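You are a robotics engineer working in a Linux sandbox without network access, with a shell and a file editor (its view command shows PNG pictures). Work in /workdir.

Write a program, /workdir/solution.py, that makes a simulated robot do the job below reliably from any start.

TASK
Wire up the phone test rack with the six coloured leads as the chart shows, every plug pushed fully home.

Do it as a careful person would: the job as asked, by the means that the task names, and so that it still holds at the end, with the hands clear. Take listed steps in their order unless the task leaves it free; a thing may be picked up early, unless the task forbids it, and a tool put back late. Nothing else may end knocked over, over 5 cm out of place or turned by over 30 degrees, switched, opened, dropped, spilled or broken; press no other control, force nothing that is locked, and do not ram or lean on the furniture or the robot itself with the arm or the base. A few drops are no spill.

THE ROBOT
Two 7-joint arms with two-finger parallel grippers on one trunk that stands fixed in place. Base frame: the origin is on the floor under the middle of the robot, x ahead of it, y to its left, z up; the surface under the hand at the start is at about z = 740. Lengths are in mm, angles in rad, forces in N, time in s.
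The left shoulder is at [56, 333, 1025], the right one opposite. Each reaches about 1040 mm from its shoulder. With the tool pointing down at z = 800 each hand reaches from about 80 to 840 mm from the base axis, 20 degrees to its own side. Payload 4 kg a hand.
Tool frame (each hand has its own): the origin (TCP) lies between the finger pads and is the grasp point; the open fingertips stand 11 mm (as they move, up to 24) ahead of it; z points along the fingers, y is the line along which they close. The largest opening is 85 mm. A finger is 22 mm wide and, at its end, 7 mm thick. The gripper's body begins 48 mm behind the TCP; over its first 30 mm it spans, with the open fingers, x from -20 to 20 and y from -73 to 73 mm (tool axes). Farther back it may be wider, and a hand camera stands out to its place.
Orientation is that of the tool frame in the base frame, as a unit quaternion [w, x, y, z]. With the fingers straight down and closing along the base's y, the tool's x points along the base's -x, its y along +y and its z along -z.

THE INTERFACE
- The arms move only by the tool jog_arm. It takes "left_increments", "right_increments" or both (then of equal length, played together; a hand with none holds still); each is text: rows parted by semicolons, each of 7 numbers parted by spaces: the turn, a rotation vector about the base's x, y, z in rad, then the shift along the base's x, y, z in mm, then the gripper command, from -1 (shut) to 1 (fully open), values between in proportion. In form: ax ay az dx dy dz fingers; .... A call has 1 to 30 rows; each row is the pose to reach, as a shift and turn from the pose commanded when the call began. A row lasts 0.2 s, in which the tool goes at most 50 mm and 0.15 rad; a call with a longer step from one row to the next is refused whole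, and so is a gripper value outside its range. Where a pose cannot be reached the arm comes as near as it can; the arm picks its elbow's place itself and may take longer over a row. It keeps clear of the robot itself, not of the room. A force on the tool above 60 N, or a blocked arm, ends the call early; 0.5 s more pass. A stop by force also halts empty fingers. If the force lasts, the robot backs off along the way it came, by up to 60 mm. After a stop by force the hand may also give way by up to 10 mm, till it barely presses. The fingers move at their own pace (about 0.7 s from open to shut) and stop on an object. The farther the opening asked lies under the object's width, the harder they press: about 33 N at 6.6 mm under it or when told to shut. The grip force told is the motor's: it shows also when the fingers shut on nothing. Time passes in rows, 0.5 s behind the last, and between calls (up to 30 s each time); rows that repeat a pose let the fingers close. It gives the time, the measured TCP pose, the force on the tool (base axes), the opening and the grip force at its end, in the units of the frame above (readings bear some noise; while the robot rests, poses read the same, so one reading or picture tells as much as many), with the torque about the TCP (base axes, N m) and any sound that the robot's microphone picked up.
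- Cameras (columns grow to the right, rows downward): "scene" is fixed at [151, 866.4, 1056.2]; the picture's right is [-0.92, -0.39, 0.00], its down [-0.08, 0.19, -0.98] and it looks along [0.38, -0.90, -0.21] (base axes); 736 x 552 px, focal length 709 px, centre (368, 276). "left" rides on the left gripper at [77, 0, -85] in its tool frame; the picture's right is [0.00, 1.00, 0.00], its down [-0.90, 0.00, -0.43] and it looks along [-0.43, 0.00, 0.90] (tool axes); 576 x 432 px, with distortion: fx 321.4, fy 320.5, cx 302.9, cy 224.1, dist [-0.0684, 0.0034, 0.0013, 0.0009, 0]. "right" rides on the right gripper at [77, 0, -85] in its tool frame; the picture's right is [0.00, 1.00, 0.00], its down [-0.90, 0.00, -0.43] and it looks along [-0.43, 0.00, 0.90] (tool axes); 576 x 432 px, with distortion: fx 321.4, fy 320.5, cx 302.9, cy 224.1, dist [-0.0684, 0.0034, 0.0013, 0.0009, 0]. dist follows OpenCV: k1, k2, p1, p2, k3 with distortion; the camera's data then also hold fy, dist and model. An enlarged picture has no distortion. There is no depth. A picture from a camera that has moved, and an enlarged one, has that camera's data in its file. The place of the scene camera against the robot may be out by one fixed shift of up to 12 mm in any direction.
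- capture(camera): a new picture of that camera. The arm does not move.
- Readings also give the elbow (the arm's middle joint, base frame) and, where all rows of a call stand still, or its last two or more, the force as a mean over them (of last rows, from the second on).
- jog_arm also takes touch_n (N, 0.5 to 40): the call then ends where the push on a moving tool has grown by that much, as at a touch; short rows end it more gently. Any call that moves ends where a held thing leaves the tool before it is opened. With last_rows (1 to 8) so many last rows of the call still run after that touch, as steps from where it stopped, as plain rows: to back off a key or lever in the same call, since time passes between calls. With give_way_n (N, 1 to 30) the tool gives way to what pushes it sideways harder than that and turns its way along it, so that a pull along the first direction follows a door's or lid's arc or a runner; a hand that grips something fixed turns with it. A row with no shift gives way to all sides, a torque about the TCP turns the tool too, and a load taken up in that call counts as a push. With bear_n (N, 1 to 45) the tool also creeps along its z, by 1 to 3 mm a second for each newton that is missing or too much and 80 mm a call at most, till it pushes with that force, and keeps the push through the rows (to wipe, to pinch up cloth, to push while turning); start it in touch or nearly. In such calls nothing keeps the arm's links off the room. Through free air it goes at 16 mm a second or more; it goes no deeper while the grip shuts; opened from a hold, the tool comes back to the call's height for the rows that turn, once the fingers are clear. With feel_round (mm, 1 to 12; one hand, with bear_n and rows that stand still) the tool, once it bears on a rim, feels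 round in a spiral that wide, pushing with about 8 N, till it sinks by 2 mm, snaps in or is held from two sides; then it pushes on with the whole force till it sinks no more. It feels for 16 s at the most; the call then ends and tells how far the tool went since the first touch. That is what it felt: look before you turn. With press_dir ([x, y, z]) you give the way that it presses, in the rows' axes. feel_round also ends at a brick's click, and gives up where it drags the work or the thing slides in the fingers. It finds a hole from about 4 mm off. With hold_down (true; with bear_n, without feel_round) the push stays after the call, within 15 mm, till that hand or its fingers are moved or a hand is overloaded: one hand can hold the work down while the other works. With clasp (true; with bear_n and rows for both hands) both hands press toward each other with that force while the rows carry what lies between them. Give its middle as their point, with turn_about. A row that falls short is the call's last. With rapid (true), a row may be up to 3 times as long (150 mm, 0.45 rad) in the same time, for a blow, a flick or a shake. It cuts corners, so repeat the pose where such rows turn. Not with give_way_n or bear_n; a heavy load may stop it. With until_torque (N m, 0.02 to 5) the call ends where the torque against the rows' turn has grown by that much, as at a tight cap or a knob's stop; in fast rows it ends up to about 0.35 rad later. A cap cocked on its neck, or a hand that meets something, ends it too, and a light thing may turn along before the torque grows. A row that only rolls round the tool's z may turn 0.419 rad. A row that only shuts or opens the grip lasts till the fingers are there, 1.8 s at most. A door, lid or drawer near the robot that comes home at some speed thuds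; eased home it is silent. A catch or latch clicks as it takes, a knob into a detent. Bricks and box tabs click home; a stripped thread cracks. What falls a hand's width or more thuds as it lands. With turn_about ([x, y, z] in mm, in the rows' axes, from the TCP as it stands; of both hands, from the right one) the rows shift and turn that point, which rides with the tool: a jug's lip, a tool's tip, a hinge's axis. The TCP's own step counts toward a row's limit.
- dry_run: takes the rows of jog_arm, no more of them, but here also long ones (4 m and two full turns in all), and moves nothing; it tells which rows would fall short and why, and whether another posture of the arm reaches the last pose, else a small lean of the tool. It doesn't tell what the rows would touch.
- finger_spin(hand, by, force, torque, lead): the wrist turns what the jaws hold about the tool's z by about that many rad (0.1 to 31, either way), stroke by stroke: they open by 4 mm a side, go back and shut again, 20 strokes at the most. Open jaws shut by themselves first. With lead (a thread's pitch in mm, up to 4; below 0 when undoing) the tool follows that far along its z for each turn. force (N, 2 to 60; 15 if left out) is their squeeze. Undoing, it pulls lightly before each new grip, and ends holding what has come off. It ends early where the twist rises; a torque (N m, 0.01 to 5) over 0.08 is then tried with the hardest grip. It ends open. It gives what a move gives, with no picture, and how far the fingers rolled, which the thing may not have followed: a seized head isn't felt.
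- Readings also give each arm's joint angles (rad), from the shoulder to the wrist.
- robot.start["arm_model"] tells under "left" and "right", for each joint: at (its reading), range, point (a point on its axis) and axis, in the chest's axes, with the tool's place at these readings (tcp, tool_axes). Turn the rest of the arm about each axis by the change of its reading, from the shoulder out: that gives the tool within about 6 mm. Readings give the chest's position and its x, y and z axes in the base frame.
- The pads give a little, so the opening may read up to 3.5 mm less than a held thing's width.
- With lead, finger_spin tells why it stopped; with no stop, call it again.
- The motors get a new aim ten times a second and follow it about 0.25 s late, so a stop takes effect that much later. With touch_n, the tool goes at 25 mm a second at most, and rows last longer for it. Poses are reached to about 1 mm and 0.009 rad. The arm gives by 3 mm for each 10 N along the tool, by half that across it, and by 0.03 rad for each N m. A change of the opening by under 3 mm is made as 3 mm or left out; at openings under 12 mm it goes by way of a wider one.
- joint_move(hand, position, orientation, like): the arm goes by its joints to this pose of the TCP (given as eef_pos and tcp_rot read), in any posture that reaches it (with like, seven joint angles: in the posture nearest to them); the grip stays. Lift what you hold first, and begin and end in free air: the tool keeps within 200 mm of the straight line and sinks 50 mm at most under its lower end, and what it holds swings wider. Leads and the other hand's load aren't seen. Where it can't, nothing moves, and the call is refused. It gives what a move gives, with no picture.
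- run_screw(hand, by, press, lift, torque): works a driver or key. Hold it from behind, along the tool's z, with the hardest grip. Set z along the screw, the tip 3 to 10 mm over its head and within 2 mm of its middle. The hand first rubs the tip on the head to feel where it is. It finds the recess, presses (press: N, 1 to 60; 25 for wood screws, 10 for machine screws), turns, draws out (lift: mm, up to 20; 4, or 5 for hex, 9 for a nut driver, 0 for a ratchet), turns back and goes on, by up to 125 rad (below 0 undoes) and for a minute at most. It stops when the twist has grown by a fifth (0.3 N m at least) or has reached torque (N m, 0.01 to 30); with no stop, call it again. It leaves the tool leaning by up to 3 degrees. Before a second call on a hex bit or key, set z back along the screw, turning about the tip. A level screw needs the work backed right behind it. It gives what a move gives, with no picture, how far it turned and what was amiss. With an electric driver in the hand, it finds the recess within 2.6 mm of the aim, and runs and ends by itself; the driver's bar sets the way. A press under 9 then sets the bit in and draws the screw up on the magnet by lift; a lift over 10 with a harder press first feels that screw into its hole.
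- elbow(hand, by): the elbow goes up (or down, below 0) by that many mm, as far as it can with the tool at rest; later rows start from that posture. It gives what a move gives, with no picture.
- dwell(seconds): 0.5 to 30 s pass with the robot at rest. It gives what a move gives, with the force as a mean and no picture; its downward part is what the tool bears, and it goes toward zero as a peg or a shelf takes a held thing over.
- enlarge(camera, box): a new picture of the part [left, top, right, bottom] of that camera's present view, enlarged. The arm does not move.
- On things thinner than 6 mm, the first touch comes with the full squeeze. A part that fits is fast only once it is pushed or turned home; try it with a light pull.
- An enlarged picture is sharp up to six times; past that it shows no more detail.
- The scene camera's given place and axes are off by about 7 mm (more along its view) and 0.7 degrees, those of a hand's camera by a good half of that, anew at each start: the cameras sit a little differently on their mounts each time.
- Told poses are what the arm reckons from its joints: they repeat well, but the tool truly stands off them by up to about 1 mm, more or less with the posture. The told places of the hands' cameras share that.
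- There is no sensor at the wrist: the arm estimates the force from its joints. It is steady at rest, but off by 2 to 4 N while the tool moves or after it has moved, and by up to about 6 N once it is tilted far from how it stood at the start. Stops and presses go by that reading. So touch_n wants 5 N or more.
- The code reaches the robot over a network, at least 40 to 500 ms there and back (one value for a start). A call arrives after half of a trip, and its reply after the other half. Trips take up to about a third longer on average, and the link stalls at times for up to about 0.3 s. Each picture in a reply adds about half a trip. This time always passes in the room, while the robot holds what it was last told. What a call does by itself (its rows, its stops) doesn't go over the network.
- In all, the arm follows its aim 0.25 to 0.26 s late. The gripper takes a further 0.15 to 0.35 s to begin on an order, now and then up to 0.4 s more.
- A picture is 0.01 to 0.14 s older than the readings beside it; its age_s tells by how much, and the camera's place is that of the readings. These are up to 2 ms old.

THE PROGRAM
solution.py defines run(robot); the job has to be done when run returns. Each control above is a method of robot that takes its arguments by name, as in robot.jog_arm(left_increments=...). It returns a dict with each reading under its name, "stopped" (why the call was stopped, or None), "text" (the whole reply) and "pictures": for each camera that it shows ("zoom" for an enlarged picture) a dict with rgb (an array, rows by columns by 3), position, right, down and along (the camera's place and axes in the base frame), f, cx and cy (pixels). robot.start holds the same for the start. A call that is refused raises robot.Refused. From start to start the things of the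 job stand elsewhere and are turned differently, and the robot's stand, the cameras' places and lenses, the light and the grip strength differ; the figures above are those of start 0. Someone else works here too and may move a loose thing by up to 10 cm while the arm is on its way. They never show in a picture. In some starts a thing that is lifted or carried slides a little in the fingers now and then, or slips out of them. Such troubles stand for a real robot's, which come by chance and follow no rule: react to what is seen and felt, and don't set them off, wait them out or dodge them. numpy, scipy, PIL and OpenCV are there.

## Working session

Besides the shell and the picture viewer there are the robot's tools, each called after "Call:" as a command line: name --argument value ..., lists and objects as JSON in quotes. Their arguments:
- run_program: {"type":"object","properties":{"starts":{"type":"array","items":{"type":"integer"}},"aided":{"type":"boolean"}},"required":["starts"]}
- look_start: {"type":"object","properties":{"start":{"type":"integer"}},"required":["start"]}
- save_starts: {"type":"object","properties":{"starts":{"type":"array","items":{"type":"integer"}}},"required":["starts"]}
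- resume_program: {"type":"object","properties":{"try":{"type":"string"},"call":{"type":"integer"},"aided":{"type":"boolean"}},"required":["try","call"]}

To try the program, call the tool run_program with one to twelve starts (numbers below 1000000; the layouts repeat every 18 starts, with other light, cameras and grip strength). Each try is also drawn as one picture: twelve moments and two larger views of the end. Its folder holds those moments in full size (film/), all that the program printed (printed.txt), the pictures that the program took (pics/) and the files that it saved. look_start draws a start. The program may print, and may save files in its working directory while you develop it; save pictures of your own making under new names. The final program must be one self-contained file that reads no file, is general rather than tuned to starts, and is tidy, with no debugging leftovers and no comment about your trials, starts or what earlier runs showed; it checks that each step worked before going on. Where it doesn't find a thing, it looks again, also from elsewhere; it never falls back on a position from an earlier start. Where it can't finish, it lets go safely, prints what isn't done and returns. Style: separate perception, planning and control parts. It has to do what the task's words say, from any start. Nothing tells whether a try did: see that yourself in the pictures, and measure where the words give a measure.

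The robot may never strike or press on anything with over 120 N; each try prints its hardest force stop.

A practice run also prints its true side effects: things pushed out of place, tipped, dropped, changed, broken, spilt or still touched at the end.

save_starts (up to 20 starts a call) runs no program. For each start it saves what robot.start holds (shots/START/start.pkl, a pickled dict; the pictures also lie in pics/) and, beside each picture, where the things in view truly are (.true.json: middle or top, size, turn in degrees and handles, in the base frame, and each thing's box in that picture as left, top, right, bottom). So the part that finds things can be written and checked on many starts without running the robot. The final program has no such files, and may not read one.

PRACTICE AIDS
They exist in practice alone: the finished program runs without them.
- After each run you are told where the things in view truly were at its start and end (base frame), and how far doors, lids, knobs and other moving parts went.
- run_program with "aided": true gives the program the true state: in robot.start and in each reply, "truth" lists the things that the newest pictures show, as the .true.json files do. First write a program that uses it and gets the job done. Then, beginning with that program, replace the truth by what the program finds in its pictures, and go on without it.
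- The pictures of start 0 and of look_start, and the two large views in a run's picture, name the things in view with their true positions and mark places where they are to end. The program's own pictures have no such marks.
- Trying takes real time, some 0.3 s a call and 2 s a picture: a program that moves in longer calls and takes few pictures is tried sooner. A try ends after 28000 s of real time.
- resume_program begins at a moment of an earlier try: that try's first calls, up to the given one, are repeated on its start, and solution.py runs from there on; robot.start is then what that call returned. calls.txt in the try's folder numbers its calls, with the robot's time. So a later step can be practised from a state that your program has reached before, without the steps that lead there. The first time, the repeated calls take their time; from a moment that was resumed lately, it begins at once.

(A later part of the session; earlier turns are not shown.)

```bash
cd /workdir && wc -l src/*.py && cat src/a_geometry.py src/b_model.py src/c_views.py
```

```text
   76 src/a_geometry.py
  123 src/b_model.py
   85 src/c_views.py
  143 src/d_rack.py
  218 src/e_leads.py
  199 src/m_planning.py
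  358 src/p_control.py
  217 src/r_job.py
 1419 total
"""Wires up the phone test rack: six leads, twelve plugs, each pushed home until it snaps.

Parts: the model of the job, perception, planning, control, and the job itself (run).
Lengths are in mm, angles in rad, forces in N.
"""
from contextlib import suppress
from dataclasses import dataclass
from functools import cache, cached_property

import cv2
import numpy as np
from scipy.optimize import least_squares
from scipy.spatial.transform import Rotation

# ======================================================================================
# Model: geometry helpers, the rack, the plugs, the chart and the gripper
# ======================================================================================

UP = np.array([0.0, 0.0, 1.0])


def unit(v):
    return v / np.linalg.norm(v, axis=-1, keepdims=True)


def rot(vector):
    return Rotation.from_rotvec(vector).as_matrix()


def rotvec(matrix):
    return Rotation.from_matrix(matrix).as_rotvec()


def heading(yaw, pitch=0.0, roll=0.0):
    """Axes (forward, left, up) of a thing that points along yaw, with its nose raised by pitch."""
    return rot([0, 0, yaw]) @ rot([0, -pitch, 0]) @ rot([roll, 0, 0])


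def wrap(angle):
    return (angle + np.pi) % (2 * np.pi) - np.pi


def block(xs, ys, zs):
    """All points of a grid."""
    return np.stack(np.meshgrid(xs, ys, zs, indexing="ij"), -1).reshape(-1, 3).astype(float)


@dataclass(eq=False)
class Pose:
    p: np.ndarray
    R: np.ndarray

    def __call__(self, points):
        return np.asarray(points, float) @ self.R.T + self.p

    def __matmul__(self, other):
        return Pose(self(other.p), self.R @ other.R)

    def inverse(self):
        return Pose(-self.R.T @ self.p, self.R.T)

    def shifted(self, shift):
        return Pose(self.p + shift, self.R)

    def nudged(self, change):
        """This pose shifted by change[:3] and turned by change[3:], both in its own axes."""
        return self @ Pose(np.asarray(change[:3], float), rot(change[3:]))

    @property
    def yaw(self):
        return np.arctan2(self.R[1, 0], self.R[0, 0])

    @property
    def pitch(self):
        return np.arcsin(np.clip(self.R[2, 0], -1, 1))


# Rack frame: the origin lies in the devices' common front plane, at the height of the sockets;
# x goes into the devices, y to the left, z up.
BENCH_Z = 740.0
SOCKET_HEIGHT = 45.0
DEVICES = {  # left edge, right edge, depth, top
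    "supply": (382, 309, 122, 49), "blue phone": (293, 220, 143, 8), "red phone": (203, 130, 143, 8),
    "hub": (111, -72, 90, 27), "meter": (-86, -178, 78, 51), "jig": (-193, -292, 120, 24),
    "speaker": (-307, -386, 80, 90),
}
SOCKETS = {  # place along the rack, kind of plug
    "supply": (345.3, "barrel"), "blue phone": (255.2, "slim"), "red phone": (165.2, "slim"),
    "hub 12 V": (89.2, "barrel"), "hub 1": (43.1, "wide"), "hub 2": (-2.0, "wide"), "hub 3": (-47.1, "wide"),
    "meter in": (-108.1, "slim"), "meter out": (-154.1, "wide"), "jig USB": (-217.0, "slim"),
    "jig audio": (-265.0, "jack"), "speaker": (-344.8, "jack"),
}
CHART = {
    "black": ("supply", "hub 12 V"), "blue": ("blue phone", "hub 1"), "red": ("red phone", "hub 2"),
    "white": ("hub 3", "meter in"), "yellow": ("meter out", "jig USB"), "green": ("jig audio", "speaker"),
}


@dataclass(frozen=True)
class Kind:
    """A kind of plug. Plug frame: origin on the axis at the body's front, x towards the metal nose."""
    width: float
    height: float
    round: bool
    nose: tuple      # length, width and height of the metal part
    mouth: tuple     # inner width and height of its socket's rim


KINDS = {
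    "wide": Kind(16.0, 9.2, False, (9.0, 12.0, 4.5), (13.3, 5.8)),
    "slim": Kind(12.5, 8.3, False, (7.0, 8.4, 3.0), (9.7, 3.7)),
    "barrel": Kind(11.0, 11.0, True, (9.0, 5.5, 5.5), (6.7, 6.7)),
    "jack": Kind(9.0, 9.0, True, (13.0, 3.5, 3.5), (4.6, 4.6)),
}
CORD = Kind(9.0, 3.6, True, (0, 0, 0), (0, 0))      # a stretch of cord, with room for its bends
RIM_WIDTH = 0.6
BODY_LENGTH = 24.0
SLEEVE_END = -33.0      # the tapered sleeve runs from the body's back to here
CORD_RADIUS = 1.8


def rack_boxes():
    """The low and high corners of the devices and of the plate that they stand on."""
    boxes = [((0, right, -SOCKET_HEIGHT), (depth, left, top)) for left, right, depth, top in DEVICES.values()]
    return boxes + [((-3, -420, -SOCKET_HEIGHT), (200, 420, 6 - SOCKET_HEIGHT))]


def socket_place(name):
    return np.array([0.0, SOCKETS[name][0], 0.0])


def socket_colour(name):
    return next(colour for colour, ends in CHART.items() if name in ends)


def other_end(name):
    return next(other for other in CHART[socket_colour(name)] if other != name)


def socket_kind(name):
    return KINDS[SOCKETS[name][1]]


def ring(x, radius):
    angles = np.linspace(0, 2 * np.pi, 32, endpoint=False)
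    return np.column_stack([np.full(32, x), radius * np.cos(angles), radius * np.sin(angles)])


@cache
def plug_parts(kind):
    """Corner points of a plug's convex parts: its body, its sleeve and the first of its cord."""
    edge = 1.2 if kind.round else 1.7
    if kind.round:
        radius = kind.width / 2
        body = np.vstack([ring(0, radius)] + [ring(edge - BODY_LENGTH - edge * np.sin(a), radius - edge + edge * np.cos(a))
                                              for a in np.linspace(0, np.pi / 2, 4)])
    else:
        ball = np.vstack([ring(edge * np.sin(a), edge * np.cos(a))[::2] for a in np.linspace(-np.pi / 2, np.pi / 2, 9)])
        half = np.array([BODY_LENGTH, kind.width, kind.height]) / 2
        body = ball + np.where(ball >= 0, 1, -1) * (half - edge) - [half[0], 0, 0]
    sleeve = np.vstack([ring(-BODY_LENGTH, 3.3), ring(SLEEVE_END, 2.4)])
    cord = np.vstack([ring(SLEEVE_END + 1, CORD_RADIUS + 0.3), ring(SLEEVE_END - 12, CORD_RADIUS + 1.5)])
    return body, sleeve, cord


# The gripper, in the tool frame.
FULL_OPENING = 85.0
FINGER_WIDTH = 22.0
FINGER_THICKNESS = 6.5
WRIST_SETBACK = 310.0
LEAN = 0.30      # the hand leans back from the rack by this much
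SHOULDERS = {"left": (56.0, 333.0, 1025.0), "right": (56.0, -333.0, 1025.0)}


def fingertip_reach(opening):
    """How far the fingertips stand ahead of the TCP; the linkage swings them forward as they shut."""
    return np.interp(opening, [0, 14, 30, 50, 70, 85], [24.1, 24.0, 23.3, 20.8, 16.2, 11.0])


def finger_corner(side, opening):
    """The outer corner of a finger's rounded tip, as it shows in the hand camera."""
    return np.array([FINGER_WIDTH / 2, side * (opening / 2 + FINGER_THICKNESS), fingertip_reach(opening) - 2.9])


def tool_axes(axes, lean):
    """The tool's axes for a hand that faces along the given axes and leans back."""
    return axes @ rot([0, -lean, 0]) @ np.diag([-1.0, 1.0, -1.0])


@cache
def gripper_points(opening):
    """Points on the gripper's outside, from the fingertips to the wrist, with the camera."""
    tip, gap = fingertip_reach(opening), opening / 2
    sections = np.array([(tip, 11, gap + 7), (tip - 22, 11, gap + 7), (tip - 25, 11, gap + 16), (tip - 38, 19, gap + 24),
                         (-48, 20, 52 + gap / 2), (-78, 20, 52 + gap / 2), (-90, 42, 48), (-200, 48, 48)])[::-1]
    points = [[sx * np.interp(z, *sections[:, :2].T), sy * np.interp(z, *sections[:, ::2].T), z]
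              for z in np.r_[np.arange(tip, -90, -5.0), np.arange(-90, -200, -12.0)]
              for sx in (-1, 0, 1) for sy in (-1, -0.5, 0.5, 1)]
    return np.array(points + [[x, y, z] for x in (50, 100) for y in (-25, 25) for z in (-70, -115)])

# ======================================================================================
# Perception: pictures
# ======================================================================================

class View:
    """A picture and the camera that took it. mount corrects the camera's told place."""

    def __init__(self, picture, mount=np.zeros(6)):
        self.picture = picture
        self.rgb = np.asarray(picture["rgb"], np.float32)
        axes = np.column_stack([picture["right"], picture["down"], picture["along"]])
        self.told = Pose(np.array(picture["position"], float), Rotation.from_matrix(axes).as_matrix())
        self.pose = self.told.nudged(mount)
        self.focal = np.array([picture["f"], picture.get("fy", picture["f"])])
        self.centre = np.array([picture["cx"], picture["cy"]]) - 0.5
        self.dist = picture.get("dist")

    @cached_property
    def balanced(self):
        """The picture over the bench's grey."""
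        return self.rgb / bench_grey(self.rgb)

    def gripper_mask(self):
        """1 where the hand's own fingers may show in the picture."""
        mask = np.zeros(self.rgb.shape[:2], np.float32)
        for side in (-1, 1):
            corners = [[x, side * (self.opening / 2 + y), fingertip_reach(self.opening) + z] for x in (-13, 13)
                       for y, z in ((-1.5, 1), (9, 1), (28, -25), (28, -50), (-1.5, -50))]
            cv2.fillConvexPoly(mask, cv2.convexHull(np.int32(self.project(self.tool(corners)))), 1.0)
        return mask

    def project(self, points, camera=None):
        camera = camera or self.pose
        local = (points - camera.p) @ camera.R
        xy = local[..., :2] / np.maximum(local[..., 2:], 1.0)
        if self.dist is not None:
            k1, k2, p1, p2, _ = self.dist
            x, y = xy[..., 0], xy[..., 1]
            r = np.minimum(x * x + y * y, 3.0)
            radial = 1 + k1 * r + k2 * r * r
            xy = np.stack([x * radial + 2 * p1 * x * y + p2 * (r + 2 * x * x),
                           y * radial + p1 * (r + 2 * y * y) + 2 * p2 * x * y], -1)
        return xy * self.focal + self.centre

    def inside(self, uv, margin=0.0):
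        height, width = self.rgb.shape[:2]
        return ((uv[..., 0] >= margin) & (uv[..., 0] <= width - 1 - margin)
                & (uv[..., 1] >= margin) & (uv[..., 1] <= height - 1 - margin))

    def sample(self, uv, image=None):
        """Picture values at a two-dimensional array of pixel places."""
        uv = uv.astype(np.float32)
        return cv2.remap(self.rgb if image is None else image, uv[..., 0], uv[..., 1], cv2.INTER_LINEAR,
                         borderMode=cv2.BORDER_REPLICATE)

    def warp(self, points, image=None):
        """Picture values at a grid of points in space, and where the grid is in view."""
        uv = self.project(points)
        return self.sample(uv, image), self.inside(uv, 1.0)


def ramp(values, low, high):
    return np.clip((values - low) / (high - low), 0, 1)


def bench_grey(rgb):
    """The colour in which the grey bench shows in a picture that it fills for a good part."""
    pixels = rgb.reshape(-1, 3)[::7]
    plain = pixels[np.ptp(pixels, axis=1) < 0.3 * pixels.max(axis=1)]
    level = plain.mean(axis=1)
    lit = plain[level > 0.6 * np.percentile(level, 85)]
    return np.median(lit, axis=0)


HUES = {"red": (0, 14), "orange": (26, 10), "yellow": (47, 12), "green": (130, 35), "blue": (220, 25)}


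def hue_strength(relative, colour):
    """How strongly (0 to 1) each pixel has the colour; relative is the picture over the bench's grey."""
    hue, saturation, value = cv2.split(cv2.cvtColor(relative.astype(np.float32), cv2.COLOR_RGB2HSV))
    middle, reach = HUES[colour]
    off = np.abs((hue - middle + 180) % 360 - 180)
    return ramp(off, 1.4 * reach, 0.8 * reach) * ramp(saturation, 0.15, 0.42) * ramp(value, 0.12, 0.25)
```

```bash
cd /workdir && cat src/d_rack.py src/e_leads.py
```

```text
# ======================================================================================
# Perception: the rack
# ======================================================================================

def rack_marks():
    """Patches by which the rack is known from afar: (colour, height, outlines with their weights)."""
    def top(name, grow):
        left, right, depth, _ = DEVICES[name]
        return np.array([(-grow, left + grow), (depth + grow, left + grow),
                         (depth + grow, right - grow), (-grow, right - grow)], float)

    marks = [("orange", DEVICES["meter"][3], [(top("meter", 14), -1.0), (top("meter", 0), 1.0)])]
    for colour in ("blue", "red"):
        name = colour + " phone"
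        marks.append((colour, DEVICES[name][3], [(top(name, 12), -0.7), (top(name, 1), 2.0), (top(name, -7), -0.7),
                                                 (top(name, -20), 0.0)]))
    return marks


def find_rack(views):
    """The rack's rough pose from the orange meter and the two phone cases, or None."""
    cell = 2.0
    xs, ys = np.arange(300, 1000, cell), np.arange(-700, 700, cell)
    grid = np.stack(np.meshgrid(xs, ys, indexing="ij"), -1)
    layers = []
    for colour, height, outlines in rack_marks():
        points = np.dstack([grid, np.full(grid.shape[:2], BENCH_Z + SOCKET_HEIGHT + height)])
        layer = np.zeros(grid.shape[:2], np.float32)
        for view in views:
            strength, seen = view.warp(points, hue_strength(view.rgb / bench_grey(view.rgb), colour))
            layer = np.maximum(layer, strength * seen)
        layers.append((layer, outlines))
    best, reach = (0.0, None), 200
    for yaw in np.radians(np.arange(-20, 20.1, 1.0)):
        scores = []
        for layer, outlines in layers:
            kernel = np.zeros((2 * reach + 1, 2 * reach + 1), np.float32)
            for outline, weight in outlines:
                corners = (outline @ heading(yaw)[:2, :2].T / cell + reach)[:, ::-1]
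                cv2.fillConvexPoly(kernel, np.round(corners * 16).astype(np.int32), weight, shift=4)
            scores.append(cv2.filter2D(layer, -1, kernel / kernel[kernel > 0].sum(), borderType=cv2.BORDER_CONSTANT))
        total = np.sum(scores, axis=0) * (np.min(scores, axis=0) > 0.08)
        i, j = np.unravel_index(total.argmax(), total.shape)
        if total[i, j] > best[0]:
            best = (total[i, j], Pose(np.array([xs[i], ys[j], BENCH_Z + SOCKET_HEIGHT]), heading(yaw)))
    return best[1] if best[0] > 0.8 else None


def socket_fit(view, rack, place, kind, reach, cell):
    """How well (0 to 1) a dark mouth in a light rim on a plain face explains the picture, for each offset
    of up to reach (sideways, upwards) from place in the rack's front plane."""
    half = np.array(kind.mouth) / 2
    size = np.ceil((half + RIM_WIDTH + 1.6) / cell).astype(int)
    y, z = np.meshgrid(np.arange(-size[0], size[0] + 1) * cell, np.arange(-size[1], size[1] + 1) * cell)
    outside = np.hypot(y, z) - half[0] if kind.round else np.maximum(np.abs(y) - half[0], np.abs(z) - half[1])
    count = size + np.round(np.array(reach) / cell).astype(int)
    y, z = np.meshgrid(np.arange(-count[0], count[0] + 1) * cell, np.arange(-count[1], count[1] + 1) * cell)
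    points = rack(place + np.stack([0 * y, y, z], -1))
    patch, seen = view.warp(points)
    pixels = view.project(points[count[1]:count[1] + 2, count[0]:count[0] + 2])
    blur = 0.8 / np.linalg.norm([pixels[0, 1] - pixels[0, 0], pixels[1, 0] - pixels[0, 0]], axis=1)
    mouth, framed = (cv2.GaussianBlur(ramp(outside - edge, cell / 2, -cell / 2), (0, 0), blur[0], sigmaY=blur[1])
                     for edge in (0.0, RIM_WIDTH))
    basis, scales = np.linalg.qr(np.stack([np.ones(mouth.size), framed.ravel(), mouth.ravel()], 1))
    basis = (basis * np.sign(np.diag(scales))).T.reshape(3, *mouth.shape).astype(np.float32)
    explained = spread = darkness = 0.0
    for channel in cv2.split(patch - patch.mean(axis=(0, 1))):
        level, frame, hole = (cv2.matchTemplate(channel, part, cv2.TM_CCORR) for part in basis)
        explained = explained + frame ** 2 + hole ** 2
        spread = spread + cv2.matchTemplate(channel ** 2, np.ones_like(basis[0]), cv2.TM_CCORR) - level ** 2
        darkness = darkness - hole
    whole = cv2.matchTemplate(seen.astype(np.float32), np.ones_like(basis[0]), cv2.TM_CCORR) > mouth.size - 0.5
    return explained / (spread + 6.0 * mouth.size) * whole * (darkness > 1.5 * np.sqrt(mouth.size))


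def peak_offset(response, cell):
    """The offset of a response's peak from its middle, as (columns, rows), to a fraction of a cell."""
    i, j = np.unravel_index(response[1:-1, 1:-1].argmax(), np.subtract(response.shape, 2))
    near = response[i:i + 3, j:j + 3]
    fine = [(line[0] - line[2]) / (2 * min(line[0] - 2 * line[1] + line[2], -1e-9)) for line in (near[1], near[:, 1])]
    return (np.array([j + 1, i + 1]) + np.clip(fine, -1, 1) - (np.array(response.shape[::-1]) - 1) / 2) * cell


def find_socket(view, rack, name, place, reach):
    """Where the picture shows the socket in the rack's front plane (rack frame), or None."""
    kind = socket_kind(name)
    if not view.inside(view.project(rack(place)), -100):
        return None
    for cell, span in ((0.25, reach), (0.08, (0.5, 0.5))):
        fit = socket_fit(view, rack, place, kind, span, cell)
        if fit.max() < 0.65:
            return None
        place = place + np.r_[0.0, peak_offset(fit, cell)]
    return place


def find_finger_corners(view):
    """Pixel places of the two fingertips' outer corners against the lighter bench, or None."""
    cell, corners = 0.1, {}
    y, z = np.meshgrid(np.arange(-70, 71) * cell, np.arange(-60, 61) * cell)

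    def step(inside, outside):
        return (outside / outside.sum() - inside / inside.sum()).astype(np.float32)

    edges = [step((abs(y - at) < 1) & (z < 0) & (z > -1), (abs(y - at) < 1) & (z > 0) & (z < 1)) for at in (-1.5, -3.5, -5.5)]
    edges += [step((abs(z - at) < 1) & (y < 0) & (y > -0.5), (abs(z - at) < 1) & (y > 0) & (y < 0.5)) for at in (-2, -4)]
    for side in (-1, 1):
        expected = finger_corner(side, view.opening)
        y, z = np.meshgrid(np.arange(-150, 151) * cell, np.arange(-210, 211) * cell)
        patch, _ = view.warp(view.tool(expected + np.stack([0 * y, side * y, z], -1)))
        steps = np.array([cv2.matchTemplate(np.log(patch.mean(axis=2) + 10), edge, cv2.TM_CCORR) for edge in edges])
        score = steps.mean(axis=0) * (steps.min(axis=0) > 0.12)
        if score.max() == 0:
            return None
        outward, ahead = peak_offset(score, cell)
        corners[side] = view.project(view.tool(expected + [0, side * outward, ahead]))
    return corners


def fit_mount_and_rack(sightings, rack, mount):
    """The camera's true seat and the rack's pose that agree best with what was seen.

    A sighting is (view, pixel place, point, in_rack): a socket in the rack's frame, or a fingertip in the tool's.
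    Returns the mount, the rack and the largest miss in mm.
    """
    def moved(x):
        return rack.nudged([*x[6:9], 0, 0, x[9]])

    def misses(x):
        found, rows = moved(x), []
        for view, uv, point, in_rack in sightings:
            camera, place = view.told.nudged(x[:6]), (found if in_rack else view.tool)(point)
            rows.append((view.project(place, camera) - uv) / view.focal * np.linalg.norm(place - camera.p))
        return np.ravel(rows)

    def cost(x):
        return np.r_[misses(x) / 0.15, x[:3] / 5, x[3:6] / 0.008, (moved(x).p[2] - BENCH_Z - SOCKET_HEIGHT) / 1.0,
                     x[6:8] / 30, x[9] / 0.03]

    x = least_squares(cost, np.r_[mount, np.zeros(4)], loss="soft_l1", f_scale=2.0, x_scale="jac").x
    return x[:6], moved(x), np.abs(misses(x)).max()



# ======================================================================================
# Perception: leads and plugs
# ======================================================================================

MAP_LEVEL = 4.0 - SOCKET_HEIGHT
PLUG_MIDDLE = Pose(np.array([-BODY_LENGTH / 2, 0.0, 0.0]), np.eye(3))
LYING = (3.0, 3.0, 0.5, 0.03, 0.03, 0.15)      # how loosely a plug's pose is known on the bench,
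GRIPPED = (1.5, 0.4, 1.0, 0.03, 0.06, 0.02)    # in the fingers
SEATED = (3.0, 1.0, 0.4, 0.03, 0.03, 0.04)     # and in a socket
CONTRASTS = {  # mixes of red, green and blue in which a lead stands out from all else
    "black": (-0.33, -0.33, -0.33), "white": (0.2, 0.3, 0.5), "red": (1.0, -1.0, 0.0),
    "yellow": (0.0, 1.0, -1.0), "green": (-0.6, 1.0, -0.4), "blue": (-0.5, -0.5, 1.0),
}


@dataclass(eq=False)
class Plug:
    colour: str
    kind: Kind
    pose: Pose
    match: float = 0.0      # the share of its outline that the picture bore out
    crowded: bool = False   # whether a loose lead lies where the fingertips would land

    @property
    def middle(self):
        return self.pose(PLUG_MIDDLE.p)


def outline(view, pose, kind, spacing):
    """Points (plug frame) on the outline of a plug's body and sleeve, and their outward normals in the picture."""
    hulls = []
    for part in plug_parts(kind):
        uv = view.project(pose(part))
        order = cv2.convexHull(uv.astype(np.float32), returnPoints=False).ravel()
        order = np.r_[order, order[0]]
        sides = np.diff(uv[order], axis=0)
        hulls.append((part[order], uv[order], unit(sides[:, ::-1] * [1, -1] + 1e-9)))
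    points, normals = [], []
    for own in hulls[:2]:
        corners, uv, outward = own
        lengths = np.r_[0, np.cumsum(np.linalg.norm(np.diff(uv, axis=0), axis=1))]
        along = np.arange(spacing / 2, lengths[-1], spacing)
        samples = np.column_stack([np.interp(along, lengths, values) for values in corners.T])
        at = view.project(pose(samples))
        free = np.all([np.einsum("pci,ci->pc", at[:, None] - other[1][:-1], other[2]).max(axis=1) > 0.6 * spacing
                       for other in hulls if other is not own], axis=0)
        points.append(samples[free])
        normals.append(outward[np.searchsorted(lengths, along) - 1][free])
    return np.vstack(points), np.vstack(normals)


def find_edges(view, image, uv, normals, reach):
    """Along each normal, how many pixels away the image falls most steeply, and how steeply."""
    steps = np.arange(-np.ceil(reach) - 1, np.ceil(reach) + 1.1, 0.5)
    profiles = view.sample(uv[:, None] + steps[:, None] * normals[:, None], image)
    fall, steps = (profiles[:, :-2] - profiles[:, 2:]), steps[1:-1]
    peaks = np.where((fall[:, 1:-1] >= fall[:, :-2]) & (fall[:, 1:-1] > fall[:, 2:]), fall[:, 1:-1], 0)
    best, rows = (peaks * np.exp(-(steps[1:-1] / reach) ** 2)).argmax(axis=1), np.arange(len(uv))
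    before, at, after = (fall[rows, best + k] for k in range(3))
    fine = np.clip((before - after) / (2 * np.minimum(before - 2 * at + after, -1e-6)), -1, 1)
    return steps[best + 1] + 0.5 * fine, peaks[rows, best] * view.inside(uv, 2.0)


def fit_plug(view, plug, spread, gripped=False):
    """The plug laid on its outline in the picture. spread says how far it may be from where it is thought:
    along, across and up, and in roll, pitch and yaw. The pads hide the flanks of a gripped plug."""
    def placed(change):
        return (plug.pose @ PLUG_MIDDLE).nudged(change) @ PLUG_MIDDLE.inverse()

    image = cv2.GaussianBlur(view.balanced @ np.float32(CONTRASTS[plug.colour]), (0, 0), 1.0)
    pixels_per_mm = view.focal[0] / ((plug.pose.p - view.pose.p) @ view.pose.R[:, 2])
    stiffness, change = np.asarray(spread, float) ** -2.0, np.zeros(6)
    for reach in (3.0, 2.0, 1.2, 0.8, 0.6):
        points, normals = outline(view, placed(change), plug.kind, 0.8 * pixels_per_mm)
        if gripped:
            free = (np.abs(points[:, 1]) < plug.kind.width / 2 - 0.7) | (points[:, 0] > -2.0)
            points, normals = points[free], normals[free]
        uv = view.project(placed(change)(points))
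        offsets, falls = find_edges(view, image, uv, normals, max(reach * pixels_per_mm, 1.5))
        offsets, weights = offsets / pixels_per_mm, ramp(falls, 0.008, max(0.4 * np.percentile(falls, 75), 0.02))
        slopes = np.column_stack([((view.project(placed(change + nudge)(points)) - uv) * normals).sum(axis=1)
                                  for nudge in 1e-4 * np.eye(6)]) / (1e-4 * pixels_per_mm)
        step = np.zeros(6)
        for scale in np.array([1.0, 0.7, 0.5, 0.35, 0.35]) * reach:
            trust = weights / (1 + ((offsets - slopes @ step) / scale) ** 2) ** 2 / 0.4 ** 2
            step = np.linalg.solve((slopes.T * trust) @ slopes + np.diag(stiffness),
                                   (slopes.T * trust) @ offsets - stiffness * change)
        change = change + step
    fuzzy = 0.5 * (plug.colour == "white")      # its shaded edges are as grey as the bench
    on_edge = np.abs(offsets - slopes @ step) < 0.2 + max(fuzzy, 0.7 / pixels_per_mm)
    return Plug(plug.colour, plug.kind, placed(change), float(np.mean(weights * on_edge)))


@cache
def plug_stencil(kind, yaw, reach=30):
    """A filter (1 mm cells) that gives 1 for a plug of this heading with its middle at the centre."""
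    cells = np.stack(np.meshgrid(*[np.arange(-reach, reach + 1.0)] * 2, indexing="ij"), -1)
    x, y = np.moveaxis(cells @ heading(yaw)[:2, :2], -1, 0)
    ahead, aside = np.abs(x) - BODY_LENGTH / 2, np.abs(y) - kind.width / 2
    behind = (x < 0) & (ahead > 3) & (ahead < 15)
    parts = [((ahead < -0.5) & (aside < -0.5), 0.65), (behind & (np.abs(y) < 2), 0.35),
             (behind & (np.abs(y) > 4) & (np.abs(y) < 8), -0.3), ((ahead < 0) & (aside > 2) & (aside < 5), -0.4),
             ((x > 0) & (ahead > 2) & (ahead < 15) & (aside < 0), -0.3)]
    return sum(part * weight / part.sum() for part, weight in parts).astype(np.float32)


def likely_poses(patch, place, kind):
    """Rough poses of a plug that would explain the blob in the middle of a patch of a colour's map."""
    yaws = np.radians(np.arange(-180, 180, 7.5))
    scores = np.array([cv2.matchTemplate(patch, plug_stencil(kind, yaw), cv2.TM_CCORR) for yaw in yaws])
    least = max(0.45, scores.max() - 0.15)
    while scores.max() > least:
        turn, row, column = np.unravel_index(scores.argmax(), scores.shape)
        middle = np.r_[place + [row, column] - scores.shape[1] // 2, kind.height / 2 - SOCKET_HEIGHT]
        for glare in (0.0, 4.0):      # a shining nose can pass for part of the body
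            yield Pose(middle, heading(yaws[turn])).nudged([BODY_LENGTH / 2 - glare, 0, 0, 0, 0, 0])
        scores[np.abs(wrap(yaws - yaws[turn])) < 0.6] = 0


def long_parts(layer):
    """A colour's map without specks such as glints and scraps of shadow."""
    solid = cv2.morphologyEx(np.uint8(layer > 0.5), cv2.MORPH_OPEN, np.ones((2, 2)))
    _, labels, boxes, _ = cv2.connectedComponentsWithStats(solid)
    return np.float32(solid * (np.hypot(boxes[:, cv2.CC_STAT_WIDTH], boxes[:, cv2.CC_STAT_HEIGHT]) > 35)[labels])


class Scan:
    """What a picture from above shows on the bench, as maps of 1 mm cells in the rack's frame.
    What lies in the given boxes, the rack and the plugs in it, is left out."""

    def __init__(self, view, rack, boxes):
        self.view, self.rack, self.eye = view, rack, rack.inverse()(view.pose.p)
        self.corner = np.round(self.eye[:2]) - [260, 230]
        cells = np.stack(np.meshgrid(np.arange(421.0), np.arange(461.0), indexing="ij"), -1) + self.corner
        points = rack(np.dstack([cells, np.full(cells.shape[:2], MAP_LEVEL)]))
        picture, self.seen = view.warp(points)
        self.seen &= view.warp(points, view.gripper_mask())[0] == 0
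        blank = np.uint8(~self.seen)
        for low, high in boxes:
            corners = self.cells(block(*np.column_stack([low - 2, high + 2])))
            cv2.fillConvexPoly(blank, cv2.convexHull(np.int32(np.round(corners[:, ::-1]))), 1)
        picture[blank > 0] = bench_grey(view.rgb)
        bench = cv2.medianBlur(np.uint8(picture), 61) + np.float32(1)
        relative = np.where(blank[..., None], 1, picture / bench)
        self.layers = {colour: hue_strength(relative, colour) for colour in CHART if colour in HUES}
        headroom = np.minimum(250 / bench.max(axis=2) - 1, 0.2).clip(0.04)
        self.layers["white"] = ramp(relative.min(axis=2) - 1, 0.3 * headroom, headroom)
        self.layers["black"] = ramp(relative.max(axis=2), 0.7, 0.5) * ramp(np.ptp(relative, axis=2), 0.25, 0.15)

    def cords(self, colours, besides):
        """The map of the leads of these colours, without one plug and the first of its cord."""
        total = np.zeros(self.seen.shape, np.float32)
        for colour in colours:
            layer = long_parts(self.layers[colour])
            if colour == besides.colour:
                half = besides.kind.width / 2 + 3
                own = besides.pose([[x, side * y, z] for x, y in ((16, half), (-26, half), (-70, 12)) for side in (-1, 1)
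                                    for z in (-4, 5)])
                cv2.fillConvexPoly(layer, cv2.convexHull(np.int32(self.cells(own)[:, ::-1])), 0.0)
            total = np.maximum(total, layer)
        return total

    def cells(self, points):
        """Where in the maps points show (rack frame), also those that stand above the bench."""
        rays = points - self.eye
        return self.eye[:2] + rays[..., :2] * (MAP_LEVEL - self.eye[2]) / rays[..., 2:] - self.corner

    def cover(self, layer, points):
        """For each set of points (rack frame), the share that a map covers."""
        return self.view.sample(self.cells(points)[..., ::-1], layer).mean(axis=-1)

    def plugs(self, colour):
        """The plugs of this colour that lie in full view on the bench (rack frame), the clearest first."""
        layer = self.layers[colour].astype(np.float32)
        thick = cv2.GaussianBlur(layer, (0, 0), 3.0)
        candidates, found = [], []
        while thick.max() > 0.6 and len(candidates) < 40:
            row, column = np.unravel_index(thick.argmax(), thick.shape)
            cv2.circle(thick, (int(column), int(row)), 18, 0, -1)
            patch = cv2.getRectSubPix(layer, (85, 85), (float(column), float(row)))
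            for kind in {socket_kind(name) for name in CHART[colour]}:
                candidates += [fit_plug(self.view, Plug(colour, kind, self.rack @ pose), LYING)
                               for pose in likely_poses(patch, self.corner + [row, column], kind)]
        for plug in sorted(candidates, key=lambda plug: -plug.match):
            plug.pose = self.rack.inverse() @ plug.pose
            if plug.match > 0.5 and all(np.linalg.norm(plug.middle - other.middle) > 15 for other in found):
                found.append(plug)
        return [plug for plug in found if self.shows(plug)]

    def follow_cord(self, plug):
        """Poses on a plug's cord, 5 mm apart, from its sleeve backwards and each facing the plug."""
        layer = self.layers[plug.colour].astype(np.float32)
        pose, turns = plug.pose.nudged([SLEEVE_END + 5, 0, 0, 0, 0, 0]), np.linspace(-0.4, 0.4, 9)
        for _ in range(24):
            ways = [Pose(pose.p, heading(pose.yaw + turn)) for turn in turns]
            cover = self.cover(layer, np.array([way(block(np.arange(-14, -2), [-1, 0, 1], [0])) for way in ways]))
            if cover.max() < 0.35:
                return
            pose = ways[np.argmax(cover - 0.1 * np.abs(turns))].nudged([-5, 0, 0, 0, 0, 0])
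            yield pose

    def shows(self, plug):
        cells = np.int32(self.cells(plug.pose([[x, y, 0] for x in (1, -36) for y in (-11, 11)])))
        return np.all((cells >= 0) & (cells < self.seen.shape)) and self.seen[tuple(cells.T)].all()


def find_seated(view, rack, name):
    """The plug that belongs in this socket as the picture shows it there, relative to its home, or None."""
    colour, kind = socket_colour(name), socket_kind(name)
    home = rack @ Pose(socket_place(name), np.eye(3))
    plug = max((fit_plug(view, Plug(colour, kind, home.shifted(-gap * rack.R[:, 0])), SEATED) for gap in (0, 3, 6, 9)),
               key=lambda plug: plug.match)
    keep(view, "seated", plug)  #dbg
    plug.pose = home.inverse() @ plug.pose
    say(" seated", name, round(plug.match, 2), desc(plug.pose))  #dbg
    return plug if plug.match > 0.55 and np.abs(plug.pose.p[1:]).max() < 2.5 else None
```

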